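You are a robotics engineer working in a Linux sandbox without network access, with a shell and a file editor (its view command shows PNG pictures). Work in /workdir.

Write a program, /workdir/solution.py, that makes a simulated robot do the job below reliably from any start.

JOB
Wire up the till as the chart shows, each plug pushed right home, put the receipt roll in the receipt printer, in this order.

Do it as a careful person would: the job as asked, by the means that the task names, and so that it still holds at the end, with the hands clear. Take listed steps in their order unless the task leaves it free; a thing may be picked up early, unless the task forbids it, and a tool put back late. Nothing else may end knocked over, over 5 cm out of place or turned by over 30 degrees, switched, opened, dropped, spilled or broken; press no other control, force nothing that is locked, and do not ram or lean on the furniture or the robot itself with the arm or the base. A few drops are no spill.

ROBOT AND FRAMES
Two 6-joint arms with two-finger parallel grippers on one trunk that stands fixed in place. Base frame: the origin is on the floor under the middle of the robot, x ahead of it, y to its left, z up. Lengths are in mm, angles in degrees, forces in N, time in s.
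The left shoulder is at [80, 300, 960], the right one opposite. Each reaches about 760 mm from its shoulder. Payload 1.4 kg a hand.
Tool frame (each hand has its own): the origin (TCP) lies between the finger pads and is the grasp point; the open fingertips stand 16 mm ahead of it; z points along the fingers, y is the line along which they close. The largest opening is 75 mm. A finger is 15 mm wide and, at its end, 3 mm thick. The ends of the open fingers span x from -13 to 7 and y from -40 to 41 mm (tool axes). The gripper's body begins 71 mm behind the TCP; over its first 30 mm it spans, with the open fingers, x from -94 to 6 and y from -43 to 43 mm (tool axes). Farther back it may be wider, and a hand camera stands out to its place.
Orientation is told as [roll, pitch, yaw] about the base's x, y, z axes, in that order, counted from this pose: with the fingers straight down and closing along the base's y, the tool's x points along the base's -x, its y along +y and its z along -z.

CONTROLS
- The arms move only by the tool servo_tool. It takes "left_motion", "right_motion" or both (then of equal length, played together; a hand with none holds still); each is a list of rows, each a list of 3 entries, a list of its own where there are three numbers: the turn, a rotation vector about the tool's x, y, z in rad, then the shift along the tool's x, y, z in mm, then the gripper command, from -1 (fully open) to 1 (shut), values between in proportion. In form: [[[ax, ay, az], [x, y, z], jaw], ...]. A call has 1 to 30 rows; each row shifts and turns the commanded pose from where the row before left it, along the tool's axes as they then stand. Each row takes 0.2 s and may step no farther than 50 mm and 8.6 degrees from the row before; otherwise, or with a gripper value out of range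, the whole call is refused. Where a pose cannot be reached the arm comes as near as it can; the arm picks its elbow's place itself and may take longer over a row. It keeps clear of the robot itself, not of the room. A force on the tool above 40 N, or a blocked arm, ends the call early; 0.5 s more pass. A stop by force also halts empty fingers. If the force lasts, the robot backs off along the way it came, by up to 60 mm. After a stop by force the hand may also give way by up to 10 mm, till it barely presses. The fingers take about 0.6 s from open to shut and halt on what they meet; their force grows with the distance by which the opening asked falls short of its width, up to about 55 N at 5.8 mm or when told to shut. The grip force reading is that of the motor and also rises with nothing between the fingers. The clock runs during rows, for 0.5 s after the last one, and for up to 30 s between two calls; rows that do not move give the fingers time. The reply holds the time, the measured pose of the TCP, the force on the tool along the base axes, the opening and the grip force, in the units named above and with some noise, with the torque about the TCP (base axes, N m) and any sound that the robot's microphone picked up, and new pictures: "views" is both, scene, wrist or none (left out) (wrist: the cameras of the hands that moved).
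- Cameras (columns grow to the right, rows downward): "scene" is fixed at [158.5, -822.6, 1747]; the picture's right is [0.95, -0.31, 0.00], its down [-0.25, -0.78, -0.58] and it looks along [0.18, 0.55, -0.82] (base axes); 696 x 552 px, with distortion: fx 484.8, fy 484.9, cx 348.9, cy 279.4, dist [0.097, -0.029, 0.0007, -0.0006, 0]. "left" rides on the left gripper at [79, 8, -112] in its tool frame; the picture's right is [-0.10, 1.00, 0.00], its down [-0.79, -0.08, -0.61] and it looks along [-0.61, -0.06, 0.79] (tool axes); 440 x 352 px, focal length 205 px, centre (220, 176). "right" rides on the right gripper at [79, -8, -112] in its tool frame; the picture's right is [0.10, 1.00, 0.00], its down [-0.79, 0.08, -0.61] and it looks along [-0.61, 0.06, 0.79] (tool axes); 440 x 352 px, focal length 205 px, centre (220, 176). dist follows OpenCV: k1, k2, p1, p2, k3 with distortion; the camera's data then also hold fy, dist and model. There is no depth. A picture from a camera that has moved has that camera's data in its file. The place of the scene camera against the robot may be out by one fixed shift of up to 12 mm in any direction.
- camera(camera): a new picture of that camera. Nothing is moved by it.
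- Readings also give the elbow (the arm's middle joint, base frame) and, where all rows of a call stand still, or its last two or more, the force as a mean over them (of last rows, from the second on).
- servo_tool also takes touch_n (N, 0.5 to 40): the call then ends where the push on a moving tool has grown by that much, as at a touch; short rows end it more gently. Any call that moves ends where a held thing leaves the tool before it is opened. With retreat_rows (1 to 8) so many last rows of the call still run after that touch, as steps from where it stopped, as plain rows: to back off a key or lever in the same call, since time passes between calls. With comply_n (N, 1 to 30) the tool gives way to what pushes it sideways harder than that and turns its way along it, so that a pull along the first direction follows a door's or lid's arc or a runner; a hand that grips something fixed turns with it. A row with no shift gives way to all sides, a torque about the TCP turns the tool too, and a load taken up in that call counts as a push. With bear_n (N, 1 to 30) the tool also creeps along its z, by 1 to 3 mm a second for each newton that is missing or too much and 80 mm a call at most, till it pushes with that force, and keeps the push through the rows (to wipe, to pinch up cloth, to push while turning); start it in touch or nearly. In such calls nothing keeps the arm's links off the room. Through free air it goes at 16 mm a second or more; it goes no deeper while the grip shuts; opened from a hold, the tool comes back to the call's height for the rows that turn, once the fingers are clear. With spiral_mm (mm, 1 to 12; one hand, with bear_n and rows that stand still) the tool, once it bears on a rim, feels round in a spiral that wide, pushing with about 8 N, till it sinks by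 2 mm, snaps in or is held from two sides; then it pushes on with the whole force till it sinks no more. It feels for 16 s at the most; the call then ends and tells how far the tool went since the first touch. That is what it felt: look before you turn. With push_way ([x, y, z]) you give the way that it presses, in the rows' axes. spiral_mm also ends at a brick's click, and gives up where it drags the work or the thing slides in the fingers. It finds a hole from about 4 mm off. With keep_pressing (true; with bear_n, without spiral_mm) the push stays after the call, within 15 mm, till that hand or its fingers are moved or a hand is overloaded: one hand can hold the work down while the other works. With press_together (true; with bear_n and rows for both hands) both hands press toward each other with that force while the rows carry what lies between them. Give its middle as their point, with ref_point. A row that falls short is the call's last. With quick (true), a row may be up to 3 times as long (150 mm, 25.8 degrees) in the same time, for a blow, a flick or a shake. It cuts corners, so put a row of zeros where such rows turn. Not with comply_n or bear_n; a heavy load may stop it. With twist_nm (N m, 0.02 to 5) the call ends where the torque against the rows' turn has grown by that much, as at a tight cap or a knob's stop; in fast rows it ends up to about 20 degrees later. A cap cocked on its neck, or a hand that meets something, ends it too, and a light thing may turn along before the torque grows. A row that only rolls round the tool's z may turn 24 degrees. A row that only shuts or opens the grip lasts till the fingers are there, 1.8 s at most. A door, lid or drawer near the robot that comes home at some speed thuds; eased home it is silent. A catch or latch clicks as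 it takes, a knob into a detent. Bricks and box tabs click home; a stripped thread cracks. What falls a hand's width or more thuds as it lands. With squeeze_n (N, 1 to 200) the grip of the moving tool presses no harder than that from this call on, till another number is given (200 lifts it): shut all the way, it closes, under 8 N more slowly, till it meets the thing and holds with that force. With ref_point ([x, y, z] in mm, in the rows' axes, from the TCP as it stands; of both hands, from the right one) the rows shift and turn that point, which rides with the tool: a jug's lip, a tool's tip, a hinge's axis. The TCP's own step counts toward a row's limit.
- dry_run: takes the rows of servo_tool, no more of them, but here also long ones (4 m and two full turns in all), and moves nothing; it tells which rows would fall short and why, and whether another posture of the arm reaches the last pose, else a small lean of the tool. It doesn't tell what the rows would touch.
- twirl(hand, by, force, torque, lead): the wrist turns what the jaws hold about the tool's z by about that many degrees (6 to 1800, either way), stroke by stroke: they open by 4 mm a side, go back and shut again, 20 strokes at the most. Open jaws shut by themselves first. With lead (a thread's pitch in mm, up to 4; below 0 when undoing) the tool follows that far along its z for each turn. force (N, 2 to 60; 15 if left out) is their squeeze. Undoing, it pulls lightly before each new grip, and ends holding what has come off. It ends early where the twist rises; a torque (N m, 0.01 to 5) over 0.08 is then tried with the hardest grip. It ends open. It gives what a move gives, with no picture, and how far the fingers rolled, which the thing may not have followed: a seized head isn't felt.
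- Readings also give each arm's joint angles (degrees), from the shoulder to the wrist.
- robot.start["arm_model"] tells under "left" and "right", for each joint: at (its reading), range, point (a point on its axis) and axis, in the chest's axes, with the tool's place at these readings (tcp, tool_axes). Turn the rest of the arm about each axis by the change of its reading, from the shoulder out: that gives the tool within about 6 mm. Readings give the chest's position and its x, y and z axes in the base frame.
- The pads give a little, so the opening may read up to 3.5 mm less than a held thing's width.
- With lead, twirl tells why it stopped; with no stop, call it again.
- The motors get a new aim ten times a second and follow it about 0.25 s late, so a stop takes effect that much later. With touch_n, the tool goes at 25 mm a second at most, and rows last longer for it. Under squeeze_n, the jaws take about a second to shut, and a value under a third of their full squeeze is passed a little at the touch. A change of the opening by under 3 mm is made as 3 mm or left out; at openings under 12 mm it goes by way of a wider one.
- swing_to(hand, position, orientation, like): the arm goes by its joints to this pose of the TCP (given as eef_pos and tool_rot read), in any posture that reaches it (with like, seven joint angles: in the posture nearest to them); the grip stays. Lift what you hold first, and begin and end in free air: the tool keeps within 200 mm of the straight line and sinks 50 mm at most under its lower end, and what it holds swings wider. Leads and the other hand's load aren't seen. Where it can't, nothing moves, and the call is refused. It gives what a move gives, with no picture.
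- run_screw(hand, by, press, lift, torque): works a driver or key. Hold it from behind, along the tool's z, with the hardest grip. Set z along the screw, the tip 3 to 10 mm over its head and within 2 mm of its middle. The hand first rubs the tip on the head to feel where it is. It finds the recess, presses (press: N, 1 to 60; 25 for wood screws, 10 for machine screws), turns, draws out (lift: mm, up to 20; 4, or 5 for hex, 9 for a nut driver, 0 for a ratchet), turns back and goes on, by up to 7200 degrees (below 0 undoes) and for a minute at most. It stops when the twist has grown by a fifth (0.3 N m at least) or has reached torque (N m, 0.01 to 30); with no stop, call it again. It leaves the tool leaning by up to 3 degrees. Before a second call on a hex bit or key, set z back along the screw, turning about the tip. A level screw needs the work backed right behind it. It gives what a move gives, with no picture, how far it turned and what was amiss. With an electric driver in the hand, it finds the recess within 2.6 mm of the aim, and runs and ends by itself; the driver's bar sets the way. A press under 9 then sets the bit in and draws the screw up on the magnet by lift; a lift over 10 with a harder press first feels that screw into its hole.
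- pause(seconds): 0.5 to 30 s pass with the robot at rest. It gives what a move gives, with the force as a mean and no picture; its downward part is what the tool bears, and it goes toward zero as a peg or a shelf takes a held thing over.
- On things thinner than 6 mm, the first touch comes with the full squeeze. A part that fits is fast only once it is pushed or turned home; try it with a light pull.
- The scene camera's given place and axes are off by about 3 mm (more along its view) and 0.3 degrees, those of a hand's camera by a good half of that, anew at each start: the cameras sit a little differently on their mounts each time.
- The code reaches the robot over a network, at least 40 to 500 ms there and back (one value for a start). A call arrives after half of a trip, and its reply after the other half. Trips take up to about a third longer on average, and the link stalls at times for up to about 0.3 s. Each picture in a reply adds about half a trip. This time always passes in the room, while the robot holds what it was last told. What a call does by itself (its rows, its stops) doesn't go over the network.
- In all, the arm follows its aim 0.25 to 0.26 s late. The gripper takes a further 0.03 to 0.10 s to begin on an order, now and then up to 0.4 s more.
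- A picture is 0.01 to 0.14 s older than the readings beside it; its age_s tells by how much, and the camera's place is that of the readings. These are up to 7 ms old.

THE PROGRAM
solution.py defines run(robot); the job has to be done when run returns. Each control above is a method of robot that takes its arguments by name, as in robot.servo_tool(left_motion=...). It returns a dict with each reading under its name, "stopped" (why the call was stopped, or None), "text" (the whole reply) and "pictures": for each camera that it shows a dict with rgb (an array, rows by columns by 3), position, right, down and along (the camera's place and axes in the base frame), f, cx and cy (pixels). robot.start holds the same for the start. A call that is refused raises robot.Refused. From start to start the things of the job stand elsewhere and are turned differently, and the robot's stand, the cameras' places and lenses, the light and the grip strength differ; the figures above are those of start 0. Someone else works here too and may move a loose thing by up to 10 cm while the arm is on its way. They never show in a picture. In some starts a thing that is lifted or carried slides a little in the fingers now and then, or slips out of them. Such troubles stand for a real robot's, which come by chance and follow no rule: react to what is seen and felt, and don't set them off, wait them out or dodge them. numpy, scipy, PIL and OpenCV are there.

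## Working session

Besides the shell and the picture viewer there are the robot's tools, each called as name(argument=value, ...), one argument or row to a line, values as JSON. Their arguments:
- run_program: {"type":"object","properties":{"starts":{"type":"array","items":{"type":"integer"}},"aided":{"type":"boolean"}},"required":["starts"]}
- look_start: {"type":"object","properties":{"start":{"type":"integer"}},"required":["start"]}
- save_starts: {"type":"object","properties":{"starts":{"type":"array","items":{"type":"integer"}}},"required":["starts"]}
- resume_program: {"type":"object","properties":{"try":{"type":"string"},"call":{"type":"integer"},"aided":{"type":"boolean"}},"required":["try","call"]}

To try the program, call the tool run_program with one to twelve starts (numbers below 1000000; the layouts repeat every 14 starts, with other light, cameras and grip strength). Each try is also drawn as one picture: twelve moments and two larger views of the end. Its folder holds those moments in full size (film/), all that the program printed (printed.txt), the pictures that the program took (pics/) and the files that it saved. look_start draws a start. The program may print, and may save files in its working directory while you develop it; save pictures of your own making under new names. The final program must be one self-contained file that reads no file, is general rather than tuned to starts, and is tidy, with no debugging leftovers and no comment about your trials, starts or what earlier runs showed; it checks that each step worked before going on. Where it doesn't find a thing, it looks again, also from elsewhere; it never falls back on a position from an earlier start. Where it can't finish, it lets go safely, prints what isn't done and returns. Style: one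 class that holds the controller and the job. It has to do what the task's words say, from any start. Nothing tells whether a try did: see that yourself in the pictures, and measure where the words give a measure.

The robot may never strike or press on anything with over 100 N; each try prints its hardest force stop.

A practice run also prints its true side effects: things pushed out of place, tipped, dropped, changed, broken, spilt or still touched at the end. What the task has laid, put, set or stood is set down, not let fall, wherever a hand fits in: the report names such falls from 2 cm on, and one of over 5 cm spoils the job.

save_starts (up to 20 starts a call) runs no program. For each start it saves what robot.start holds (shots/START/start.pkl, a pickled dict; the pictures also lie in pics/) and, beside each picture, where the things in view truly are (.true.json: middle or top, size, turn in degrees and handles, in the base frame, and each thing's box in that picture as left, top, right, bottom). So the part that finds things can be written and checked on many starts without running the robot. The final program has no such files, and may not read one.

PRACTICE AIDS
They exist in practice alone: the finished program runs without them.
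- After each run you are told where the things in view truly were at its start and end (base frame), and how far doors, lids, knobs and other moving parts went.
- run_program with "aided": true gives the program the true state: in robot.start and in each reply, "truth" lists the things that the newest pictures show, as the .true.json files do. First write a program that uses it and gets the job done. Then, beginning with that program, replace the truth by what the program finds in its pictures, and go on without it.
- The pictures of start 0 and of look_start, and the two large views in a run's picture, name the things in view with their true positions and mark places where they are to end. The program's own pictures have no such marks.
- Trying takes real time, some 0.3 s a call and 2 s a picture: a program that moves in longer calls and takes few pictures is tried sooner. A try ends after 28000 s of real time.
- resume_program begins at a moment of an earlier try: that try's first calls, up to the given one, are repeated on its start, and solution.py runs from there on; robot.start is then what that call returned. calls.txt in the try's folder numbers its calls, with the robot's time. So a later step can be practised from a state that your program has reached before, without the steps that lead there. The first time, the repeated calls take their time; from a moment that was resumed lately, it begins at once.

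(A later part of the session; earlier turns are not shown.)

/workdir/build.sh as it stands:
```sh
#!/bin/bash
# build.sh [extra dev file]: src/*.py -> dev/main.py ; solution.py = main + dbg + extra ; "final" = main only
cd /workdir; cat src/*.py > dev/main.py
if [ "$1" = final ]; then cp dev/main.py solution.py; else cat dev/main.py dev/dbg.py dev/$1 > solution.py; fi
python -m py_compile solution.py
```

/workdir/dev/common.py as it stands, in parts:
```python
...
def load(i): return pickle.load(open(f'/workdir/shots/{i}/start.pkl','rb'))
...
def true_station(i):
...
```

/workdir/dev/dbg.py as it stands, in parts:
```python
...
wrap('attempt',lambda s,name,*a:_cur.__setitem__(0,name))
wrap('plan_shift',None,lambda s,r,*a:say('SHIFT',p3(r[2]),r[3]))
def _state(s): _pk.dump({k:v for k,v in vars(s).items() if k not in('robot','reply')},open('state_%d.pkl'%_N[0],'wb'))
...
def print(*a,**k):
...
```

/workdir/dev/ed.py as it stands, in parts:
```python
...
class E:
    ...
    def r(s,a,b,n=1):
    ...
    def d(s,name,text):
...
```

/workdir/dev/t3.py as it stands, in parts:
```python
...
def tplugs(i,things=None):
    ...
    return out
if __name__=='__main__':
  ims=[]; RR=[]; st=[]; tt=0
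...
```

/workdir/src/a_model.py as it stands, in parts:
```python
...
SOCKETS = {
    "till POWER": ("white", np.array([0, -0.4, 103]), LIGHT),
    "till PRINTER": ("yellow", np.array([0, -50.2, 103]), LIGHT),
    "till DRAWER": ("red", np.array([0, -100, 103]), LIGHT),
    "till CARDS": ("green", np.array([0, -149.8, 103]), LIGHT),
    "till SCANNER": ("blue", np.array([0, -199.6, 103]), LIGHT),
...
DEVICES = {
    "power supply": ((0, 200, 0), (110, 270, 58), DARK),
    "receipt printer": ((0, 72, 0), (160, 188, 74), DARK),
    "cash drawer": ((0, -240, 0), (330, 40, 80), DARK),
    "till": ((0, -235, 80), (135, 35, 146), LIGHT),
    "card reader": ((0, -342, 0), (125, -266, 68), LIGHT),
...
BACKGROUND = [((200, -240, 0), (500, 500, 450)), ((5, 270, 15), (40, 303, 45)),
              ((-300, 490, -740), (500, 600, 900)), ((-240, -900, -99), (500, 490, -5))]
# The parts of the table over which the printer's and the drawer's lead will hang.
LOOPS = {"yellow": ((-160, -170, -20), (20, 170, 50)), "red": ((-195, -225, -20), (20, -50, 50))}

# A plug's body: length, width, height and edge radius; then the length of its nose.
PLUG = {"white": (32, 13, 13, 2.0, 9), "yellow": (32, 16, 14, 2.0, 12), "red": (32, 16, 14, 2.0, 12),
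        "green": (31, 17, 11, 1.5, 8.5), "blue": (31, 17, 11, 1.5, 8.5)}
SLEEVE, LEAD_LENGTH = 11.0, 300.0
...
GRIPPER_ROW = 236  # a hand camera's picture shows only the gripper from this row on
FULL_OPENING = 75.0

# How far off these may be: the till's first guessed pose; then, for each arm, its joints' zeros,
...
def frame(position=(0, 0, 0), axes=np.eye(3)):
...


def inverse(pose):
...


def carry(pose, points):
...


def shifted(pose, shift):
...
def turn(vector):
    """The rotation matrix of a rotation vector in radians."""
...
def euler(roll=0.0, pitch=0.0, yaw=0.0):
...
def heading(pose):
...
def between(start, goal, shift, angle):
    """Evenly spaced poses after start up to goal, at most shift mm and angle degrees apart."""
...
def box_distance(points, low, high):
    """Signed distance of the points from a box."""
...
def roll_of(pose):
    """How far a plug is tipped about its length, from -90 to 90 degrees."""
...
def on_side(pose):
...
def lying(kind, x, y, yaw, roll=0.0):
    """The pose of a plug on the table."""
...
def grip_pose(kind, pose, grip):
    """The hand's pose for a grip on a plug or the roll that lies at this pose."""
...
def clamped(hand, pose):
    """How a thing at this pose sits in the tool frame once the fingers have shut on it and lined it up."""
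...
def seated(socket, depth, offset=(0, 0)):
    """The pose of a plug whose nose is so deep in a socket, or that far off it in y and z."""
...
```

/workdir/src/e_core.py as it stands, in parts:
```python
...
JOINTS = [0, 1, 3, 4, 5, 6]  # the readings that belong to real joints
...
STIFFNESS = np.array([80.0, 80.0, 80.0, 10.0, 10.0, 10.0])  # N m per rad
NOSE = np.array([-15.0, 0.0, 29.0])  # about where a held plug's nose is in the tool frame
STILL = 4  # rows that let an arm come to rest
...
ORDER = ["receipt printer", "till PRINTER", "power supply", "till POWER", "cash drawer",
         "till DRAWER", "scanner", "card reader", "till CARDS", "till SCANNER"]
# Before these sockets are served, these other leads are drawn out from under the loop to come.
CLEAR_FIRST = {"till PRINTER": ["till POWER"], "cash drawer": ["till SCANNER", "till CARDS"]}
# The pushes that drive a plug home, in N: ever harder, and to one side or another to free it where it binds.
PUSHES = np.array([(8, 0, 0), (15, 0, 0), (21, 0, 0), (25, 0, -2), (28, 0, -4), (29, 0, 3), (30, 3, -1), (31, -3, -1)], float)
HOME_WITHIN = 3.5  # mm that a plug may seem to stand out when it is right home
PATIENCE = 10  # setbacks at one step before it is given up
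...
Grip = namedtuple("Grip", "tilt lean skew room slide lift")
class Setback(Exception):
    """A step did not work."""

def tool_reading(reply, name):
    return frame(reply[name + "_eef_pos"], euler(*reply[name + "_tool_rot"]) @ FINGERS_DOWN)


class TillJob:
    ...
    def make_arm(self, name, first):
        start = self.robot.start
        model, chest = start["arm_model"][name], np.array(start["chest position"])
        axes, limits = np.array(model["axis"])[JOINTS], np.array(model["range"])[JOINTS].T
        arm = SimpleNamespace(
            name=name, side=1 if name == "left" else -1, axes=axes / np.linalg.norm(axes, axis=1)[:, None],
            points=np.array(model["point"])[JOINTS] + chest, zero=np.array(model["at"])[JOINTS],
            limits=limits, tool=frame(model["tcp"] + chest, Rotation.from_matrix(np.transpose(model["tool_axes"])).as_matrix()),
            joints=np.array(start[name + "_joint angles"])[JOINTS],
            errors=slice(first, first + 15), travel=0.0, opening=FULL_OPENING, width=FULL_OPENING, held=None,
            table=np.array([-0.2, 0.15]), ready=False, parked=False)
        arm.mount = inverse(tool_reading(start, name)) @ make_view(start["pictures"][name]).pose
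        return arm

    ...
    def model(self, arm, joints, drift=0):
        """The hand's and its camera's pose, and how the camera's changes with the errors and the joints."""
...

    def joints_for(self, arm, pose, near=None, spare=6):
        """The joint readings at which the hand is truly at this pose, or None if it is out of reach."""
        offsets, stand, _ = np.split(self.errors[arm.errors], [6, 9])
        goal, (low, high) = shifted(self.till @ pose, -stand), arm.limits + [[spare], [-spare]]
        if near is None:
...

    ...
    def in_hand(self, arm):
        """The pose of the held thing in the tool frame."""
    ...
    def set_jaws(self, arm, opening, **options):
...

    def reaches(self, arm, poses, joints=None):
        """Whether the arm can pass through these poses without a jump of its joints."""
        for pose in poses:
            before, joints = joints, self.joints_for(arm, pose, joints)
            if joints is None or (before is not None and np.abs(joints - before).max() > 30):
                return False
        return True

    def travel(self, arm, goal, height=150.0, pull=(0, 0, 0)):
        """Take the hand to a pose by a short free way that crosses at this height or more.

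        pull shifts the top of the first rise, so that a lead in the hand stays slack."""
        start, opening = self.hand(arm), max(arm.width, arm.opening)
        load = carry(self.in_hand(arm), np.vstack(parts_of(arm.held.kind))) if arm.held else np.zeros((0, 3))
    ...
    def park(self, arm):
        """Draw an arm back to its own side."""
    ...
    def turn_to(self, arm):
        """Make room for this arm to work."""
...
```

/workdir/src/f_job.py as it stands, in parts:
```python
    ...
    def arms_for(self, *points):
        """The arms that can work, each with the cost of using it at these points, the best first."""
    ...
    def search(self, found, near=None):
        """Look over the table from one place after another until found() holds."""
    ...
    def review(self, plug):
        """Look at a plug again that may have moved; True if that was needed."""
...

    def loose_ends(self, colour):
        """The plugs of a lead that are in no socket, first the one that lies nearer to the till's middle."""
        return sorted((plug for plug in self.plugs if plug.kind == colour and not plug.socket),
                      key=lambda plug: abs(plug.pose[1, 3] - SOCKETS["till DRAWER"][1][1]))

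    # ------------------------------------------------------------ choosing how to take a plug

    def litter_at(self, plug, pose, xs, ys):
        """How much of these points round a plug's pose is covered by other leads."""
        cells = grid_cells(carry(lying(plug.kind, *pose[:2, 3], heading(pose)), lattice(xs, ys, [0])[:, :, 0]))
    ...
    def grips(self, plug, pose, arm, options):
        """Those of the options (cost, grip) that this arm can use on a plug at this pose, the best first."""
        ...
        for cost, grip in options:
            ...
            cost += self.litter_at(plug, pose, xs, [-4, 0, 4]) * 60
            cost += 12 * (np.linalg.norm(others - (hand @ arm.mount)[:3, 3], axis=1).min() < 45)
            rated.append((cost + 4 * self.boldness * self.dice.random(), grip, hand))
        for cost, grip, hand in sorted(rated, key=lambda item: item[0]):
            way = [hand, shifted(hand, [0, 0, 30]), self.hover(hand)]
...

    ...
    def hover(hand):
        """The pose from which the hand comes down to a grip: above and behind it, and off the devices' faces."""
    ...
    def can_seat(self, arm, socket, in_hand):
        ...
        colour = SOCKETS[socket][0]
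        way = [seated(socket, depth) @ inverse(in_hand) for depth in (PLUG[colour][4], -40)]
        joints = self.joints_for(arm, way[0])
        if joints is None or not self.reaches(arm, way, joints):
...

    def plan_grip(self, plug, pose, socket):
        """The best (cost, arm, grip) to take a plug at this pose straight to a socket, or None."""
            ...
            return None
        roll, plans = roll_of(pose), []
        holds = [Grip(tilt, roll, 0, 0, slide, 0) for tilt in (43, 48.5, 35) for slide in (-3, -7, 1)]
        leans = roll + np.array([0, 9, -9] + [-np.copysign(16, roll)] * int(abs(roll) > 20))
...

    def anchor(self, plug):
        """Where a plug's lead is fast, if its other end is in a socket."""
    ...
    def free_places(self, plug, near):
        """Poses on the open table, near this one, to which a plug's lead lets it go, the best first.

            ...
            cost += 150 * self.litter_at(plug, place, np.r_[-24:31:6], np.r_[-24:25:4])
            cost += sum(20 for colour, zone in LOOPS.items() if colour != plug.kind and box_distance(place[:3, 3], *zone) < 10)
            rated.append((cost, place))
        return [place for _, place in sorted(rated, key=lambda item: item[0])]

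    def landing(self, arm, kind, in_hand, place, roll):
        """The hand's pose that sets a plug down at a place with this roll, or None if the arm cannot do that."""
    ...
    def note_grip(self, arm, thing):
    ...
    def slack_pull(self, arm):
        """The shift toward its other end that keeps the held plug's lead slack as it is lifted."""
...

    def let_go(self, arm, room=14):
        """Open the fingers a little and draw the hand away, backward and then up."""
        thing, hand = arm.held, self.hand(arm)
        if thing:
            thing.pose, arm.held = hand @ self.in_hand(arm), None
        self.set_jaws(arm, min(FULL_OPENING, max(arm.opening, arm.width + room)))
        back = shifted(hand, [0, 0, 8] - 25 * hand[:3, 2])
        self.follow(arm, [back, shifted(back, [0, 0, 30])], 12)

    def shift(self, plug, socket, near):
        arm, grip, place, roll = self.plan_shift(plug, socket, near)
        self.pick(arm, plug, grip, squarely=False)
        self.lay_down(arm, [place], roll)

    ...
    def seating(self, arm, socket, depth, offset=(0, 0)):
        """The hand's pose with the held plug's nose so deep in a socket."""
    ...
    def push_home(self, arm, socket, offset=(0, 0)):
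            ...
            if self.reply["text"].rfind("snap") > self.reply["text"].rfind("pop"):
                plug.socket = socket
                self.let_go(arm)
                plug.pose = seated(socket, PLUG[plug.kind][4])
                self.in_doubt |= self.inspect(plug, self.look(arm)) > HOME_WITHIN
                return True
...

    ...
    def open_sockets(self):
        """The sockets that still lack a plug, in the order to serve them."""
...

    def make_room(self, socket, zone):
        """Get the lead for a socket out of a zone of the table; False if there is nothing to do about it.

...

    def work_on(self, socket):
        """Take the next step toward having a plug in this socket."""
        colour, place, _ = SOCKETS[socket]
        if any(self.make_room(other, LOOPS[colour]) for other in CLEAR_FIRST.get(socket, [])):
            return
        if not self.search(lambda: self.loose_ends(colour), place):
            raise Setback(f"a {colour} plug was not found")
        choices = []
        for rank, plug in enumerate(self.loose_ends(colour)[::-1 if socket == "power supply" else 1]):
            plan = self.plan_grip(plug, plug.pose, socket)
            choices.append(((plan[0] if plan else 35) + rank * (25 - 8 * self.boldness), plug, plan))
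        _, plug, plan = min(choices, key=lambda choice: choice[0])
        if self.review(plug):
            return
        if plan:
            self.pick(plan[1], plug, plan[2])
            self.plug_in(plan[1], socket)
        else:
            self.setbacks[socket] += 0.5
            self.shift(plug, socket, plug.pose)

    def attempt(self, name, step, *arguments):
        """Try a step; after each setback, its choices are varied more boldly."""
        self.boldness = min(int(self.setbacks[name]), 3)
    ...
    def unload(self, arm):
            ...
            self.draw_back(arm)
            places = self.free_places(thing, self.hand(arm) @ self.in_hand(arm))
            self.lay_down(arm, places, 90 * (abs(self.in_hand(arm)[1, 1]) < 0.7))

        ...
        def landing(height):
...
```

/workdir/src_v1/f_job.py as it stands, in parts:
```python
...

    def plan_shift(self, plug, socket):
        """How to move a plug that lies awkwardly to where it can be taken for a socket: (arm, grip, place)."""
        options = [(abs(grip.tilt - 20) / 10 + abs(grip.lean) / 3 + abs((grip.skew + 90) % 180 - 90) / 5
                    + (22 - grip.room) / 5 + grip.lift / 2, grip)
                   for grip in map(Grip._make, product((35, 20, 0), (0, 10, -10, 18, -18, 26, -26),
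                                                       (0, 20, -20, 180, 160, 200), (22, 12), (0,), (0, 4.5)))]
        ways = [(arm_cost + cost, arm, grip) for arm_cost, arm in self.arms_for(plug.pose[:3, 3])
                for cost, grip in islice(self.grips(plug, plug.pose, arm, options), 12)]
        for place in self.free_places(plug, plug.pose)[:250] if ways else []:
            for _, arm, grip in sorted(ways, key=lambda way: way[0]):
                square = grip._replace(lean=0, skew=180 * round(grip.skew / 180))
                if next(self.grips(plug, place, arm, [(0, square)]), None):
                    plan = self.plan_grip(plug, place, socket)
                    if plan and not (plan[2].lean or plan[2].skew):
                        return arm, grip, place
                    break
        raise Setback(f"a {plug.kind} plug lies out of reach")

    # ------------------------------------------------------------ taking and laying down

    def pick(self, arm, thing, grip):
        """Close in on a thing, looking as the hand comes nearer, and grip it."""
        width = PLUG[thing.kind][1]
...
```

```bash
cd /workdir/dev && python - <<'E'
from ed import E
with E('src/a_model.py') as e:
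    i=e.s.index('# The parts of the table over which'); j=e.s.index('\n# A plug\'s body')
    e.s=e.s[:i]+e.s[j:]
    e.d('forward','''
def linkage(arm, joints):
    """The tool's pose in the base frame at these joint angles, with each joint's axis and a point on it."""
    axes, shift, hinges, points = np.eye(3), np.zeros(3), [], []
    for axis, point, angle in zip(arm.axes, arm.points, np.radians(joints - arm.zero)):
        hinges.append(axes @ axis)
        points.append(axes @ point + shift)
        step = turn(axis * angle)
        shift, axes = shift + axes @ (point - step @ point), axes @ step
    return frame(shift, axes) @ arm.tool, np.array(hinges), np.array(points)


def forward(arm, joints):
    """The tool's pose at these joint angles, and its change with each angle (per degree)."""
    pose, hinges, points = linkage(arm, joints)
    return pose, np.vstack([np.radians(np.cross(hinges, pose[:3, 3] - points)).T, hinges.T])
''')
    e.s+='''

def loop_of(colour):
    """The box round a lead that hangs between its two sockets."""
    low, high = sorted(place[1] for paint, place, _ in SOCKETS.values() if paint == colour)
    return np.array([(-45 - 0.45 * np.sqrt(LEAD_LENGTH ** 2 - (high - low) ** 2), low - 35, -20), (0, high + 35, 105)])
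'''
    e.r('FULL_OPENING = 75.0\n','FULL_OPENING, WRIST_RADIUS = 75.0, 68.0\n')
with E('src/e_core.py') as e:
    e.r('''# Before these sockets are served, these other leads are drawn out from under the loop to come.
CLEAR_FIRST = {"till PRINTER": ["till POWER"], "cash drawer": ["till SCANNER", "till CARDS"]}
''','')
    e.r('''         "till DRAWER", "scanner", "card reader", "till CARDS", "till SCANNER"]''','''         "till DRAWER", "card reader", "till CARDS", "scanner", "till SCANNER"]''')
    e.r('''NOSE = np''','''SPARE = np.array([6, 6, 10, 6, 6, 6])  # degrees that a planned posture keeps from the joints' limits
NOSE = np''')
    e.r('''np.array(model["range"])[JOINTS].T
''','''np.array(model["range"])[JOINTS].T
        limits[0, 2] = max(limits[0, 2], 22)  # the elbow is never quite stretched
''')
    e.r('near=None, spare=6):','near=None, spare=SPARE):')
    e.r('arm.limits + [[spare], [-spare]]','arm.limits + np.outer([1, -1], spare)')
    e.d('reaches','''
    def reaches(self, arm, poses, joints=None):
        """Whether the arm can pass through these poses, without a jump of its joints and with its wrist clear."""
        lows, highs = np.transpose([box[:2] for box in DEVICES.values()] + BACKGROUND, (1, 0, 2))
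        for pose in poses:
            before, joints = joints, self.joints_for(arm, pose, joints)
            if joints is None or (before is not None and np.abs(joints - before).max() > 30):
                return False
            tool, _, points = linkage(arm, joints)
            if box_distance(carry(pose @ inverse(tool), points[3:5])[:, None], lows, highs).min() < WRIST_RADIUS:
                return False
        return True
''')
with E('src/f_job.py') as e:
    e.d('loose_ends','''
    def loose_ends(self, colour):
        return [plug for plug in self.plugs if plug.kind == colour and not plug.socket]

    def under_loop(self, point):
        """Whether a lead that is plugged in at both ends hangs over or near this point."""
        ends = Counter(plug.kind for plug in self.plugs if plug.socket)
        return any(box_distance(point, *loop_of(colour)) < 15 for colour in ends if ends[colour] == 2)
''')
    e.r('''            cost += sum(20 for colour, zone in LOOPS.items() if colour != plug.kind and box_distance(place[:3, 3], *zone) < 10)
''','''            cost += 40 * self.under_loop(place[:3, 3])
''')
    e.r('''(hand @ arm.mount)[:3, 3], axis=1).min() < 45)
''','''(hand @ arm.mount)[:3, 3], axis=1).min() < 45)
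            cost += 40 * self.under_loop(pose[:3, 3]) + 10 * self.under_loop((hand @ arm.mount)[:3, 3])
''')
    e.r('''        roll, plans = roll_of(pose), []
''','''        roll, plans = roll_of(pose) * (abs(roll_of(pose)) > 17), []
''')
    e.r('''        way = [seated(socket, depth) @ inverse(in_hand) for depth in (PLUG[colour][4], -40)]
''','''        way = [seated(socket, *depth) @ inverse(in_hand) for depth in ((PLUG[colour][4],), (-10, (0, 25)), (-40,))]
''')
    e.d('let_go','''
    def let_go(self, arm, room=14):
        """Open the fingers a little and draw the hand away, backward and, as far as the arm reaches, up."""
        thing, hand = arm.held, self.hand(arm)
        if thing and thing.kind != "roll" and not thing.socket:
            thing.pose = hand @ self.in_hand(arm)
        arm.held = None
        self.set_jaws(arm, min(FULL_OPENING, max(arm.opening, arm.width + room)))
        back = shifted(hand, [0, 0, 8] - 25 * hand[:3, 2])
        for way in [back, shifted(back, [0, 0, 30])], [back], [shifted(hand, [-30, 0, 12])]:
            if self.joints_for(arm, way[-1], arm.joints, 2) is not None:
                return self.follow(arm, way, 12)
''')
    e.r('''                plug.socket = socket
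                self.let_go(arm)
                plug.pose = seated(socket, PLUG[plug.kind][4])
''','''                plug.socket, plug.pose = socket, seated(socket, PLUG[plug.kind][4])
                self.let_go(arm)
''')
    e.d('shift','''
    def shift(self, plugs, socket):
        """Move one of these plugs to where it can be taken better; False if there is no way to."""
        for plug in plugs:
            plan = self.plan_shift(plug, socket)
            if plan and not self.review(plug):
                arm, grip, place, roll = plan
                self.pick(arm, plug, grip, squarely=False)
                self.lay_down(arm, [place], roll)
            if plan:
                return True
        return False

    def laying_way(self, arm, socket, place):
        """The hand's poses that lift the held lead clear and lay it from this place toward a socket, or None."""
        start, (x, y), side = self.hand(arm) @ self.in_hand(arm), place[:2, 3], np.sign(heading(place))
        first, goal = heading(start), SOCKETS[socket][1][1]
        top = np.array([min(start[0, 3], -150), min(start[1, 3], 290), HANGING])
        for last, pitch in product(-side * np.array([90, 70, 55]), (0, -20, 20)):
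            stops = [(start[:3, 3] + [-10, 0, 100], first, 0), (top, np.clip(first, -70, 70), pitch),
                     ((top + [x, y, HANGING]) / 2, 0, pitch), ((x, y - side * 30, HANGING), last, pitch),
                     ((x, y - side * 110, 255), last, pitch), ((x, y - side * 195, 170), last, 0),
                     ((x / 2 - 50, goal, 100), last / 2, 0)]
            hands = [frame(point, euler(0, *angles[::-1])) @ inverse(self.in_hand(arm)) for point, *angles in stops]
            way = [pose for a, b in zip([self.hand(arm)] + hands, hands) for pose in between(a, b, 40, 8)]
            if self.reaches(arm, hands[3:]) and self.reaches(arm, way, arm.joints):
                clearances = self.clearances(arm, way, arm.width)
                if clearances[:3].min() > -2 and clearances[3:].min() > 12:
                    return hands

    def lay_out(self, arm, socket):
        """Lift a loose lead clear of the others and lay it so that its far end is easy to take next."""
        plug, goal = arm.held, SOCKETS[socket][1][1]
        far = SimpleNamespace(kind=plug.kind, socket=None, share=0.5, fresh=False)
        second = next(name for name in SOCKETS if name != socket and SOCKETS[name][0] == plug.kind)
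        self.plugs = [other for other in self.plugs if other.kind != plug.kind or other is plug]
        rated = []
        for side, x in product((1, -1), (-135, -160, -110, -185)):
            place = lying(plug.kind, x, goal + side * (325 + 0.55 * x), side * 90)
            cost = (abs(x + 135) / 8 + 150 * self.litter_at(far, place, np.r_[-40:41:8], np.r_[-24:25:4])
                    + 60 * self.under_loop(place[:3, 3]) + 15 * (side * (SOCKETS[second][1][1] - goal) < 0))
            rated.append((cost, place))
        for _, far.pose in sorted(rated, key=lambda item: item[0]):
            way = self.plan_grip(far, far.pose, second) and self.laying_way(arm, socket, far.pose)
            if way:
                self.plugs.append(far)
                arm.parked = False
                self.follow(arm, way[:4], 25)
                return self.follow(arm, way[4:], 18)
''')
    e.d('plan_shift','''
    def plan_shift(self, plug, socket):
        """How to move a plug to a place from where it can be taken for a socket: (arm, grip, place, roll), or None.

        A plug that lies on its side is set down tipped so far that it falls flat."""
        roll, rolls, tilts = roll_of(plug.pose), [0], (35, 20, 0)
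        if on_side(plug.pose):
            roll, rolls, tilts = roll - np.copysign(90, roll), np.copysign([35, 145], roll), (0,)
        options = [(abs(grip.tilt - 20) / 10 + abs(grip.lean * np.cos(np.radians(grip.skew)) - 0.7 * roll) / 3
                    + abs((grip.skew + 90) % 180 - 90) / 5 + (22 - grip.room) / 5 + grip.lift / 2, grip)
                   for grip in map(Grip._make, product(tilts, (0, 10, -10, 18, -18, 26, -26, 34, -34),
                                                       (0, 20, -20, 180, 160, 200), (22, 12), (0,), (0, 4.5)))]
        ways = sorted(((arm_cost + cost, arm, grip) for arm_cost, arm in self.arms_for(plug.pose[:3, 3])
                       for cost, grip in islice(self.grips(plug, plug.pose, arm, options), 12)), key=lambda way: way[0])
        for place in self.free_places(plug, plug.pose)[:250] if ways else []:
            for roll, (_, arm, grip) in product(rolls, ways):
                if self.landing(arm, plug.kind, clamped(grip_pose(plug.kind, plug.pose, grip), plug.pose), place, roll) is not None:
                    plan = self.plan_grip(plug, place, socket)
                    if plan and (self.boldness or is_plain(plan[2])):
                        return arm, grip, place, roll
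                    break
''')
    e.d('make_room','')
    e.d('work_on','''
    def work_on(self, socket):
        """Take the next step toward having a plug in this socket."""
        colour, place, _ = SOCKETS[socket]
        if not self.search(lambda: self.loose_ends(colour), place):
            raise Setback(f"a {colour} plug was not found")
        plans = [(self.plan_grip(plug, plug.pose, socket), plug) for plug in self.loose_ends(colour)]
        plans.sort(key=lambda item: item[0][0] if item[0] else 50 + 40 * self.under_loop(item[1].pose[:3, 3]))
        plan, plug = plans[0]
        if self.review(plug):
            return
        if not (plan and (is_plain(plan[2]) or self.boldness)) and self.shift([plug for _, plug in plans], socket):
            self.setbacks[socket] += 0.5
        elif plan:
            _, arm, grip = plan
            self.pick(arm, plug, grip)
            if self.anchor(plug) is None:
                self.lay_out(arm, socket)
            self.plug_in(arm, socket)
        else:
            self.plugs = [plug for plug in self.plugs if plug.socket or plug.kind != colour]
            raise Setback(f"a {colour} plug lies out of reach")
''')
    e.r('''            places = self.free_places(thing, self.hand(arm) @ self.in_hand(arm))
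''','''            anchored = self.anchor(thing) is not None and thing.pose[2, 3] < 25
            places = self.free_places(thing, thing.pose if anchored else self.hand(arm) @ self.in_hand(arm))
''')
with E('src/e_core.py') as e:
    e.r('''def tool_reading''','''def is_plain(grip):
    return abs(grip.lean) < 5 and not grip.lift


def tool_reading''')
    e.r('HOME_WITHIN =','HANGING = 345.0  # the height of a plug at which its lead hangs free\nHOME_WITHIN =')
E
sed -i "s/^wrap('plan_shift'.*/wrap('plan_shift',None,lambda s,r,*a:say('SHIFT',r and p3(r[2]),r and r[3]))\nwrap('laying_way',None,lambda s,r,x,arm,so,place:r and say('LAY',p3(place),round(heading(r[3]@s.in_hand(arm)))))/" dbg.py
cat > fake.py <<'E'
"planning check without the simulator: true plug poses, nominal arms"
from t3 import *; import sys
def job(i):
    s=load(i); j=TillJob(SimpleNamespace(start=s)); j.rough=j.till=true_station(i)
    j.plugs=[SimpleNamespace(kind=c,pose=p,socket=None,share=1,fresh=True) for c,p in tplugs(i)]
    j.roll=SimpleNamespace(kind='roll',pose=frame((-45.8,325.3,29)))
    def follow(arm,poses,pace=30):
        for p in poses: arm.joints=j.joints_for(arm,p,arm.joints,1)
    j.follow=follow; j.review=lambda p:False
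    for a in j.arms: a.ready=True; a.opening=a.width=3; j.park(a)
    return j
def g4(g): return ('(t%g l%g k%g r%g s%g u%g)'%tuple(g)).replace('t43 ','').replace('l0 ','').replace('l-0 ','').replace('k0 ','').replace('r22 ','').replace('s-3 ','').replace('u0','').replace('()','')
def p3(T): return '%.0f,%.0f'%(*T[:2,3],)
if __name__=='__main__':
  for i in map(int,sys.argv[1:]):
    j=job(i); t=time.time(); out=[]
    def pick(arm,plug,grip,**k):
        j.turn_to(arm); h=grip_pose(plug.kind,plug.pose,grip); j.travel(arm,j.hover(h),130); j.follow(arm,[h]); arm.width=15; j.note_grip(arm,plug); out.append(arm.name[0]+g4(grip))
    def plug_in(arm,so):
        p=arm.held; j.travel(arm,j.seating(arm,so,-40,(0,5)),max(SOCKETS[so][1][2]+25,95),j.slack_pull(arm)); p.socket=so; p.pose=seated(so,9); arm.held=None
        e=j.loose_ends(p.kind); out.append(('>'+p3(e[0].pose) if e else '|') if so.startswith('till') or e else 'NOLAY')
    def lay_down(arm,places,roll): arm.held.pose=places[0]; arm.held=None; out.append('SHIFT'); j.follow(arm,[shifted(j.hand(arm),[0,0,50])])
    j.pick,j.plug_in,j.lay_down=pick,plug_in,lay_down
    for so in ORDER:
        try:
            for _ in range(3):
                if so in j.open_sockets() and j.loose_ends(SOCKETS[so][0]): j.work_on(so)
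        except Setback as e:
            out.append('FAIL %s %s'%(so,e))
            for a in j.arms: a.held=None
    print(i,round(time.time()-t),*out)
E
cd ..; ./build.sh none.py; cd dev; export OMP_NUM_THREADS=1; (python fake.py 0 1 2 3 4 5 6 > /tmp/a 2>&1 & python fake.py 7 8 9 10 11 12 13 > /tmp/b 2>&1; wait); cat /tmp/a /tmp/b | cut -c1-260
```

```text
Traceback (most recent call last):
  File "/workdir/dev/fake.py", line 16, in <module>
    j=job(i); t=time.time(); out=[]
  File "/workdir/dev/fake.py", line 10, in job
    for a in j.arms: a.ready=True; a.opening=a.width=3; j.park(a)
                                                        ~~~~~~^^^
  File "/workdir/dev/main.py", line 1064, in park
    self.travel(arm, pose, 170)
    ~~~~~~~~~~~^^^^^^^^^^^^^^^^
  File "/workdir/dev/main.py", line 1049, in travel
    raise Setback("there is no free way")
main.Setback: there is no free way
Traceback (most recent call last):
  File "/workdir/dev/fake.py", line 16, in <module>
    j=job(i); t=time.time(); out=[]
  File "/workdir/dev/fake.py", line 10, in job
    for a in j.arms: a.ready=True; a.opening=a.width=3; j.park(a)
                                                        ~~~~~~^^^
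  File "/workdir/dev/main.py", line 1064, in park
    self.travel(arm, pose, 170)
    ~~~~~~~~~~~^^^^^^^^^^^^^^^^
  File "/workdir/dev/main.py", line 1049, in travel
    raise Setback("there is no free way")
main.Setback: there is no free way
```

```bash
cd /workdir/dev && python - <<'E'
from ed import E
with E('src/e_core.py') as e:
    e.r("np.transpose([box[:2] for box in DEVICES.values()] + BACKGROUND, (1, 0, 2))","np.transpose([box[:2] for box in DEVICES.values()], (1, 0, 2))")
E
cd ..; ./build.sh none.py; cd dev; export OMP_NUM_THREADS=1; (python fake.py 0 1 2 3 4 5 6 > /tmp/a 2>&1 & python fake.py 7 8 9 10 11 12 13 > /tmp/b 2>&1; wait); cat /tmp/a /tmp/b | cut -c1-260
```

```text
0 47 l(t35 l18 s0 ) SHIFT l NOLAY l(k-12 s1 ) NOLAY r(t48.5 s-7 ) NOLAY r(k-12 ) NOLAY r(t35 l-26 r12 s0 ) SHIFT r(s-7 ) NOLAY
1 36 l NOLAY l NOLAY r(t48.5 k-12 s-7 ) NOLAY r NOLAY r(t35 s0 ) SHIFT r(t48.5 ) NOLAY
2 27 l(k-12 s1 ) NOLAY l NOLAY r(t20 l-18 s0 ) SHIFT r(t48.5 k-12 s-7 ) NOLAY r NOLAY r(k-12 s-7 ) NOLAY
3 24 l(k-12 ) NOLAY l(k-12 ) NOLAY r(t35 l-18 s0 ) SHIFT r(t48.5 k-12 s-7 ) NOLAY r NOLAY r(s-7 ) NOLAY
4 32 l(t35 s-7 ) NOLAY l NOLAY r(t35 l-18 s0 ) SHIFT r(t48.5 s-7 ) NOLAY r NOLAY r(s-7 ) NOLAY
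5 34 l NOLAY l NOLAY r(t48.5 k12 s-7 ) NOLAY r NOLAY r(k12 s-7 ) NOLAY
6 36 l(t35 l10 s0 ) SHIFT l(k12 ) NOLAY l(k12 ) NOLAY r(t48.5 k-12 s-7 ) NOLAY r NOLAY r(s-7 ) NOLAY
7 40 l(k-12 ) NOLAY l NOLAY r(t20 l10 k180 s0 ) SHIFT r(t48.5 k-12 s-7 ) NOLAY r(k-12 s1 ) NOLAY r(s-7 ) NOLAY
8 24 l NOLAY l NOLAY r(t20 l18 s0 ) SHIFT r(t48.5 k12 s-7 ) NOLAY r NOLAY r(s-7 ) NOLAY
9 109 l(t35 ) NOLAY l NOLAY l(t48.5 k12 s-7 ) NOLAY l NOLAY FAIL scanner a blue plug lies out of reach
10 28 l(k-12 ) NOLAY l(k-12 ) NOLAY r(t48.5 k-12 s-7 ) NOLAY r NOLAY r(s-7 ) NOLAY
11 28 l NOLAY l NOLAY r(t48.5 k12 s-7 ) NOLAY r NOLAY r(t20 l10 s0 ) SHIFT r(s-7 ) NOLAY
12 25 l(t35 k-12 ) NOLAY l NOLAY r(t48.5 s-7 ) NOLAY r NOLAY r(s-7 ) NOLAY
13 34 l(t0 l-10 r12 s0 ) SHIFT r >-135,-121 l | l NOLAY r(t48.5 k-12 s-7 ) NOLAY r NOLAY r(s-7 ) NOLAY
```

```bash
cd /workdir/dev && cat > t5.py <<'E'
from fake import *
flat=lying('red',0,0,0); ih=clamped(grip_pose('red',flat,Grip(43,0,0,22,-3,0)),flat)
for i,a,pts in((0,0,((-150,290),(-135,-90),(-185,40))),(3,1,((-150,-520),(-135,-640),(-135,-380))),(0,1,((-150,-520),(-135,-640),(-135,-380)))):
  j=job(i); arm=j.arms[a]
  for x,y in pts:
    o=[]
    for h in(-90,-45,0,45,90):
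        o.append('%d:'%h+''.join('x' if j.reaches(arm,[frame((x,y,345),euler(0,p,h))@inverse(ih)]) else '.' for p in(-80,-60,-40,-20,0,20,40)))
    print(i,arm.name,x,y,*o)
E
python t5.py
```

```text
0 left -150 290 -90:....... -45:.xxxx.. 0:.xxxxx. 45:...x... 90:.......
0 left -135 -90 -90:.xxx... -45:.xxx... 0:.xx.... 45:....... 90:.......
0 left -185 40 -90:.xxxx.. -45:.xxxx.. 0:..xx... 45:....... 90:.......
3 right -150 -520 -90:..xxx.. -45:.xxxxx. 0:..xxx.. 45:....... 90:.......
3 right -135 -640 -90:.xxxx.. -45:.xxxx.. 0:..xxx.. 45:....... 90:.......
3 right -135 -380 -90:....... -45:.xxxx.. 0:..xxxx. 45:...x... 90:.......
0 right -150 -520 -90:..xxx.. -45:.xxxx.. 0:.xxxx.. 45:....... 90:.......
0 right -135 -640 -90:.xxx... -45:.xxx... 0:.xx.... 45:....... 90:.......
0 right -135 -380 -90:...x... -45:.xxxx.. 0:.xxxx.. 45:....... 90:.......
```

```bash
cd /workdir/dev && python - <<'E'
from ed import E
with E('src/f_job.py') as e:
    e.d('laying_way','''
    def laying_way(self, arm, socket, place):
        """The hand's poses that lift the held lead clear and lay it from this place toward a socket, or None."""
        def holding(x, y, z, yaw, pitch):
            return frame((x, y, z), euler(0, pitch, yaw)) @ frame((50, 0, 0)) @ inverse(self.in_hand(arm))

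        hand, (x, y), side = self.hand(arm), place[:2, 3], np.sign(heading(place))
        for yaw, pitch in product(-side * np.array([45, 20, 0]), (-20, -40)):
            hands = [shifted(hand, [-10, 0, 100]), holding(min(hand[0, 3], -150), min(hand[1, 3], 290), HANGING, 0, pitch),
                     holding(x, y + side * 20, HANGING, yaw, pitch), holding(x, y - side * 60, 250, yaw, pitch),
                     holding(x, y - side * 145, 165, yaw, pitch / 2), holding(x / 2 - 75, SOCKETS[socket][1][1] + side * 25, 100, yaw, 0)]
            way = [pose for a, b in zip([hand] + hands, hands) for pose in between(a, b, 40, 8)]
            if self.reaches(arm, hands[2:3]) and self.reaches(arm, way, arm.joints):
                clearances = self.clearances(arm, way, arm.width)
                if clearances[:3].min() > -2 and clearances[3:].min() > 12:
                    return hands
''')
    e.r("self.follow(arm, way[:4], 25)\n                return self.follow(arm, way[4:], 18)","self.follow(arm, way[:3], 25)\n                return self.follow(arm, way[3:], 18)")
with E('src/e_core.py') as e:
    e.r('HANGING = 345.0  # the height of a plug at which its lead hangs free','HANGING = 340.0  # the height of the top of a lead that hangs free')
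E
cd ..; ./build.sh none.py; cd dev; export OMP_NUM_THREADS=1; (python fake.py 0 1 2 3 4 5 6 > /tmp/a 2>&1 & python fake.py 7 8 9 10 11 12 13 > /tmp/b 2>&1; wait); cat /tmp/a /tmp/b | sed -E 's/\([^)]*\)//g' | cut -c1-260
```

```text
0 23 l SHIFT l NOLAY l >-135,-16 l | r >-160,77 r | r >-135,-556 r | r SHIFT r >-135,-666 r |
1 22 l >-185,-93 l | l >-185,12 l | r >-185,63 r | r >-135,-556 r | r SHIFT r >-135,-666 r |
2 14 l >-135,-121 l | l >-185,12 l | r SHIFT r >-185,63 r | r >-135,-556 r | r >-135,-666 r |
3 12 l >-135,-121 l | l >-185,12 l | r SHIFT r >-185,63 r | r >-135,-556 r | r >-135,-666 r |
4 21 l >-185,-93 l | l >-185,12 l | r SHIFT r >-185,63 r | r >-135,-556 r | r >-135,-666 r |
5 20 l >-185,-93 l | l >-185,12 l | r >-185,63 r | r >-135,-556 r | r >-135,-666 r |
6 28 l SHIFT l >-135,-121 l | l SHIFT l >-185,12 l | r >-185,63 r | r >-135,-556 r | r >-135,-666 r |
7 21 l >-185,-93 l | l >-185,12 l | r SHIFT r >-185,63 r | r >-135,-556 r | r >-135,-666 r |
8 11 l >-135,-121 l | l >-185,12 l | r SHIFT r >-185,63 r | r >-135,-556 r | r >-135,-666 r |
9 95 l >-135,-121 l | l >-135,-16 l | l NOLAY l NOLAY FAIL scanner a blue plug lies out of reach
10 14 l >-135,-121 l | l >-185,12 l | r >-185,63 r | r >-135,-556 r | r >-135,-666 r |
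11 17 l >-135,-121 l | l >-185,12 l | r >-185,63 r | r >-135,-556 r | r SHIFT r >-135,-666 r |
12 16 l >-135,-121 l | l >-185,12 l | r >-185,63 r | r >-135,-556 r | r SHIFT r >-135,-666 r |
13 21 l SHIFT r >-135,-121 l | l >-185,12 l | r >-185,63 r | r >-135,-556 r | r >-135,-666 r |
```

```bash
cd /workdir/dev && python - <<'E'
from ed import E
with E('src/f_job.py') as e:
    e.d('under_loop','''
    def under_loop(self, point):
        """How much a point is under a lead that hangs between two sockets, from 0 to 1."""
        ends = Counter(plug.kind for plug in self.plugs if plug.socket)
        apart = min([box_distance(point, *loop_of(colour)) for colour in ends if ends[colour] == 2], default=np.inf)
        return np.clip(1 - apart / 55, 0, 1)
''')
    e.r('''        for side, x in product((1, -1), (-135, -160, -110, -185)):
            place = lying(plug.kind, x, goal + side * (325 + 0.55 * x), side * 90)
            cost = (abs(x + 135) / 8 + 150''','''        for side, x, slack in product((1, -1), (-135, -160, -110, -185), (0, 50, 100)):
            place = lying(plug.kind, x, goal + side * (325 + 0.55 * x - slack), side * 90)
            cost = (abs(x + 135) / 8 + slack / 2 + 150''')
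    e.r('''            cost += 12 * (np''','''            cost += 12 * (np''')
    e.r('''+ abs(22 - abs(lean) / 2 - room) / 5 + lift, hold''','''+ abs(22 - abs(lean) / 2 - room) / 5 + 2 * lift + 6 * bool(lean), hold''')
    e.r('''            hands = [shifted(hand, [-10, 0, 100]), holding(min(hand[0, 3], -150), min(hand[1, 3], 290), HANGING, 0, pitch),
                     holding(x, y + side * 20, HANGING, yaw, pitch), holding(x, y - side * 60, 250, yaw, pitch),
                     holding(x, y - side * 145, 165, yaw, pitch / 2), holding(x / 2 - 75, SOCKETS[socket][1][1] + side * 25, 100, yaw, 0)]
''','''            hands = [shifted(hand, [-10, 0, 100]), holding(min(hand[0, 3], -150), min(hand[1, 3], 290), HANGING, 0, pitch),
                     holding(x, y + side * 20, HANGING, yaw, pitch), holding(x, y + 0.27 * (end - y), 250, yaw, pitch),
                     holding(x, y + 0.65 * (end - y), 165, yaw, pitch / 2), holding(x / 2 - 75, end, 100, yaw, 0)]
''')
    e.r('''np.sign(heading(place))
''','''np.sign(heading(place))
        end = SOCKETS[socket][1][1] + side * 25
''')
E
cd ..; ./build.sh none.py; cd dev; export OMP_NUM_THREADS=1; (python fake.py 0 2 3 > /tmp/a 2>&1 & python fake.py 7 4 8 > /tmp/b 2>&1; wait); cat /tmp/a /tmp/b | sed -E 's/\([^)]*\)//g' | cut -c1-260
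```

```text
0 34 l SHIFT l >-160,317 r | l >-185,12 l | r >-135,-411 r | r >-135,-556 r | r SHIFT r >-135,-666 r |
2 20 l >-135,-121 l | l >-185,12 l | r SHIFT r >-135,-411 r | r >-135,-556 r | r >-135,-666 r |
3 18 l >-135,-121 l | l >-185,12 l | r SHIFT r >-135,-411 r | r >-135,-556 r | r >-135,-666 r |
7 24 l >-185,-93 l | l >-185,12 l | r SHIFT r >-135,-411 r | r >-135,-556 r | r >-135,-666 r |
4 23 l >-185,-93 l | l >-185,12 l | r SHIFT r >-135,-411 r | r >-135,-556 r | r >-135,-666 r |
8 18 l >-135,-121 l | l >-185,12 l | r SHIFT r >-135,-411 r | r >-135,-556 r | r >-135,-666 r |
```

run_program(
  starts=[0,2,3,4,5],
  aided=true,
)

```text
start 0: the program ran to its end; ended at 1465 s after 491 calls; force stops 1, the hardest at 40 N; side effects: none; picture: runs/016_start0/film.png
truly, at the start (base frame, mm): white lead middle [470.0, 142.0, 744.0]; white plug middle [459.0, -31.0, 746.0], turned 177.0 degrees; white plug middle [472.0, 316.0, 747.0], turned 1.0 degrees; yellow lead middle [490.0, 69.0, 745.0]; yellow plug middle [512.0, -102.0, 747.0], turned -178.0 degrees; yellow plug middle [442.0, 237.0, 748.0], turned 21.0 degrees; red lead middle [463.0, -346.0, 743.0]; red plug middle [449.0, -171.0, 747.0], turned 4.0 degrees; red plug middle [476.0, -521.0, 747.0], turned -176.0 degrees; green lead middle [369.0, -476.0, 743.0]; green plug middle [369.0, -302.0, 745.0], turned 0.0 degrees; green plug middle [369.0, -649.0, 745.0], turned 180.0 degrees; blue lead middle [521.0, -382.0, 743.0]; blue plug middle [521.0, -208.0, 745.0], turned 0.0 degrees; blue plug middle [521.0, -555.0, 745.0], turned 180.0 degrees; receipt roll middle [500.0, 225.0, 769.0], turned 0.0 degrees
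truly, at the end (base frame, mm): white lead middle [463.0, 19.0, 797.0]; white plug middle [529.0, -100.0, 843.0], turned -90.0 degrees; white plug middle [529.0, 135.0, 770.0], turned -90.0 degrees; yellow lead middle [462.0, -51.0, 813.0]; yellow plug middle [529.0, 29.0, 780.0], turned -87.0 degrees; yellow plug middle [530.0, -149.0, 842.0], turned -92.0 degrees; red lead middle [436.0, -225.0, 793.0]; red plug middle [529.0, -200.0, 843.0], turned -90.0 degrees; green lead middle [447.0, -317.0, 787.0]; green plug middle [528.0, -250.0, 843.0], turned -90.0 degrees; green plug middle [529.0, -405.0, 780.0], turned -90.0 degrees; blue lead middle [463.0, -398.0, 788.0]; blue plug middle [529.0, -300.0, 843.0], turned -90.0 degrees; blue plug middle [528.0, -515.0, 780.0], turned -90.0 degrees; receipt roll middle [604.0, 31.0, 804.0], turned -2.0 degrees; receipt printer top [600.0, 30.0, 780.0], turned -90.0 degrees
The till is wired up and the roll is in the printer.

start 2: the program ran to its end; ended at 1180 s after 436 calls; force stops 3, the hardest at 40 N; side effects: none; picture: runs/016_start2/film.png
truly, at the start (base frame, mm): white lead middle [327.0, 206.0, 743.0]; white plug middle [347.0, 33.0, 746.0], turned -173.0 degrees; white plug middle [307.0, 378.0, 746.0], turned 7.0 degrees; yellow lead middle [419.0, 111.0, 743.0]; yellow plug middle [445.0, -62.0, 747.0], turned -171.0 degrees; yellow plug middle [393.0, 285.0, 747.0], turned 8.0 degrees; red lead middle [469.0, -342.0, 743.0]; red plug middle [459.0, -167.0, 747.0], turned 3.0 degrees; red plug middle [479.0, -517.0, 747.0], turned -177.0 degrees; green lead middle [313.0, -277.0, 743.0]; green plug middle [310.0, -103.0, 745.0], turned 1.0 degrees; green plug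 middle [316.0, -450.0, 745.0], turned -179.0 degrees; blue lead middle [415.0, -340.0, 743.0]; blue plug middle [393.0, -168.0, 745.0], turned 7.0 degrees; blue plug middle [437.0, -512.0, 745.0], turned -173.0 degrees; receipt roll middle [450.0, 325.0, 769.0], turned 0.0 degrees
truly, at the end (base frame, mm): white lead middle [413.0, 118.0, 796.0]; white plug middle [479.0, 0.0, 843.0], turned -90.0 degrees; white plug middle [479.0, 235.0, 770.0], turned -90.0 degrees; yellow lead middle [397.0, 46.0, 795.0]; yellow plug middle [480.0, -50.0, 843.0], turned -91.0 degrees; yellow plug middle [481.0, 130.0, 780.0], turned -90.0 degrees; red lead middle [388.0, -124.0, 790.0]; red plug middle [480.0, -160.0, 780.0], turned -90.0 degrees; red plug middle [480.0, -100.0, 842.0], turned -90.0 degrees; green lead middle [398.0, -218.0, 786.0]; green plug middle [478.0, -150.0, 843.0], turned -90.0 degrees; green plug middle [478.0, -305.0, 780.0], turned -90.0 degrees; blue lead middle [414.0, -298.0, 789.0]; blue plug middle [478.0, -200.0, 844.0], turned -90.0 degrees; blue plug middle [478.0, -415.0, 780.0], turned -90.0 degrees; receipt roll middle [550.0, 129.0, 804.0], turned 0.0 degrees
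The till is wired up and the roll is in the printer.

start 3: the program ran to its end; ended at 1352 s after 437 calls; force stops 0; side effects: none; picture: runs/016_start3/film.png
truly, at the start (base frame, mm): white lead middle [395.0, 59.0, 743.0]; white plug middle [404.0, -112.0, 746.0], turned 177.0 degrees; white plug middle [395.0, 229.0, 747.0], turned -9.0 degrees; yellow lead middle [382.0, 196.0, 743.0]; yellow plug middle [390.0, 20.0, 748.0], turned -179.0 degrees; yellow plug middle [357.0, 371.0, 747.0], turned 10.0 degrees; red lead middle [443.0, -370.0, 743.0]; red plug middle [447.0, -195.0, 747.0], turned -1.0 degrees; red plug middle [439.0, -546.0, 747.0], turned 179.0 degrees; green lead middle [310.0, -366.0, 743.0]; green plug middle [325.0, -194.0, 745.0], turned -5.0 degrees; green plug middle [294.0, -539.0, 745.0], turned 175.0 degrees; blue lead middle [350.0, -282.0, 743.0]; blue plug middle [320.0, -110.0, 745.0], turned 5.0 degrees; blue plug middle [350.0, -455.0, 745.0], turned -175.0 degrees; receipt roll middle [450.0, 325.0, 769.0], turned 0.0 degrees
truly, at the end (base frame, mm): white lead middle [414.0, 117.0, 797.0]; white plug middle [479.0, 235.0, 770.0], turned -89.0 degrees; white plug middle [479.0, 1.0, 843.0], turned 87.0 degrees; yellow lead middle [397.0, 46.0, 796.0]; yellow plug middle [481.0, -50.0, 843.0], turned -90.0 degrees; yellow plug middle [481.0, 130.0, 780.0], turned -90.0 degrees; red lead middle [389.0, -125.0, 791.0]; red plug middle [481.0, -160.0, 780.0], turned -90.0 degrees; red plug middle [481.0, -100.0, 843.0], turned -90.0 degrees; green lead middle [397.0, -218.0, 789.0]; green plug middle [478.0, -150.0, 844.0], turned -90.0 degrees; green plug middle [478.0, -305.0, 780.0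], turned -90.0 degrees; blue lead middle [407.0, -302.0, 790.0]; blue plug middle [478.0, -200.0, 842.0], turned -90.0 degrees; blue plug middle [478.0, -415.0, 780.0], turned -90.0 degrees; receipt roll middle [552.0, 128.0, 804.0], turned 0.0 degrees
The till is wired up and the roll is in the printer.

start 4: the program ran to its end; ended at 1269 s after 419 calls; force stops 1, the hardest at 40 N; side effects: none; picture: runs/016_start4/film.png
truly, at the start (base frame, mm): white lead middle [378.0, 143.0, 743.0]; white plug middle [376.0, -31.0, 746.0], turned 179.0 degrees; white plug middle [380.0, 317.0, 746.0], turned -1.0 degrees; yellow lead middle [530.0, 190.0, 743.0]; yellow plug middle [511.0, 13.0, 747.0], turned 178.0 degrees; yellow plug middle [523.0, 363.0, 747.0], turned -2.0 degrees; red lead middle [495.0, -411.0, 743.0]; red plug middle [512.0, -237.0, 747.0], turned -6.0 degrees; red plug middle [478.0, -586.0, 747.0], turned 174.0 degrees; green lead middle [358.0, -284.0, 743.0]; green plug middle [352.0, -110.0, 745.0], turned 2.0 degrees; green plug middle [364.0, -457.0, 745.0], turned -178.0 degrees; blue lead middle [435.0, -314.0, 743.0]; blue plug middle [440.0, -140.0, 745.0], turned -2.0 degrees; blue plug middle [430.0, -487.0, 745.0], turned 178.0 degrees; receipt roll middle [500.0, 275.0, 769.0], turned 0.0 degrees
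truly, at the end (base frame, mm): white lead middle [463.0, 68.0, 796.0]; white plug middle [529.0, -50.0, 843.0], turned -90.0 degrees; white plug middle [529.0, 185.0, 770.0], turned -90.0 degrees; yellow lead middle [452.0, -28.0, 786.0]; yellow plug middle [531.0, -100.0, 843.0], turned -90.0 degrees; yellow plug middle [531.0, 80.0, 780.0], turned -90.0 degrees; red lead middle [437.0, -175.0, 790.0]; red plug middle [529.0, -150.0, 843.0], turned -89.0 degrees; red plug middle [531.0, -210.0, 780.0], turned -90.0 degrees; green lead middle [447.0, -268.0, 787.0]; green plug middle [529.0, -200.0, 843.0], turned -90.0 degrees; green plug middle [528.0, -355.0, 780.0], turned -90.0 degrees; blue lead middle [464.0, -347.0, 788.0]; blue plug middle [528.0, -250.0, 843.0], turned -90.0 degrees; blue plug middle [528.0, -465.0, 780.0], turned -90.0 degrees; receipt roll middle [600.0, 81.0, 804.0], turned -1.0 degrees
The till is wired up and the roll is in the printer.

start 5: the program ran to its end; ended at 1202 s after 437 calls; force stops 0; side effects: none; picture: runs/016_start5/film.png
truly, at the start (base frame, mm): white lead middle [315.0, 7.0, 743.0]; white plug middle [318.0, -167.0, 746.0], turned -179.0 degrees; white plug middle [311.0, 181.0, 746.0], turned 1.0 degrees; yellow lead middle [408.0, 86.0, 743.0]; yellow plug middle [438.0, -87.0, 747.0], turned -170.0 degrees; yellow plug middle [379.0, 259.0, 747.0], turned 10.0 degrees; red lead middle [429.0, -407.0, 744.0]; red plug middle [400.0, -234.0, 747.0], turned 9.0 degrees; red plug middle [454.0, -580.0, 747.0], turned -174.0 degrees; green lead middle [309.0, -409.0, 743.0]; green plug middle [296.0, -236.0, 745.0], turned 4.0 degrees; green plug middle [322.0, -582.0,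 745.0], turned -176.0 degrees; blue lead middle [433.0, -424.0, 743.0]; blue plug middle [464.0, -253.0, 745.0], turned -10.0 degrees; blue plug middle [401.0, -594.0, 745.0], turned 169.0 degrees; receipt roll middle [450.0, 225.0, 769.0], turned 0.0 degrees
truly, at the end (base frame, mm): white lead middle [316.0, 134.0, 735.0]; white plug middle [479.0, 135.0, 770.0], turned -90.0 degrees; yellow lead middle [400.0, -72.0, 798.0]; yellow plug middle [480.0, 30.0, 780.0], turned -90.0 degrees; yellow plug middle [480.0, -149.0, 843.0], turned -91.0 degrees; red lead middle [387.0, -223.0, 792.0]; red plug middle [481.0, -200.0, 843.0], turned -90.0 degrees; red plug middle [481.0, -260.0, 780.0], turned -90.0 degrees; green lead middle [396.0, -319.0, 787.0]; green plug middle [478.0, -250.0, 843.0], turned -90.0 degrees; green plug middle [478.0, -405.0, 780.0], turned -90.0 degrees; blue lead middle [409.0, -406.0, 795.0]; blue plug middle [479.0, -300.0, 843.0], turned -90.0 degrees; blue plug middle [479.0, -515.0, 780.0], turned -90.0 degrees; receipt roll middle [450.0, 225.0, 769.0], turned 0.0 degrees; receipt printer top [550.0, 30.0, 780.0], turned -90.0 degrees
Not done: no plug is home in the till POWER socket; the roll is not in the printer.
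```

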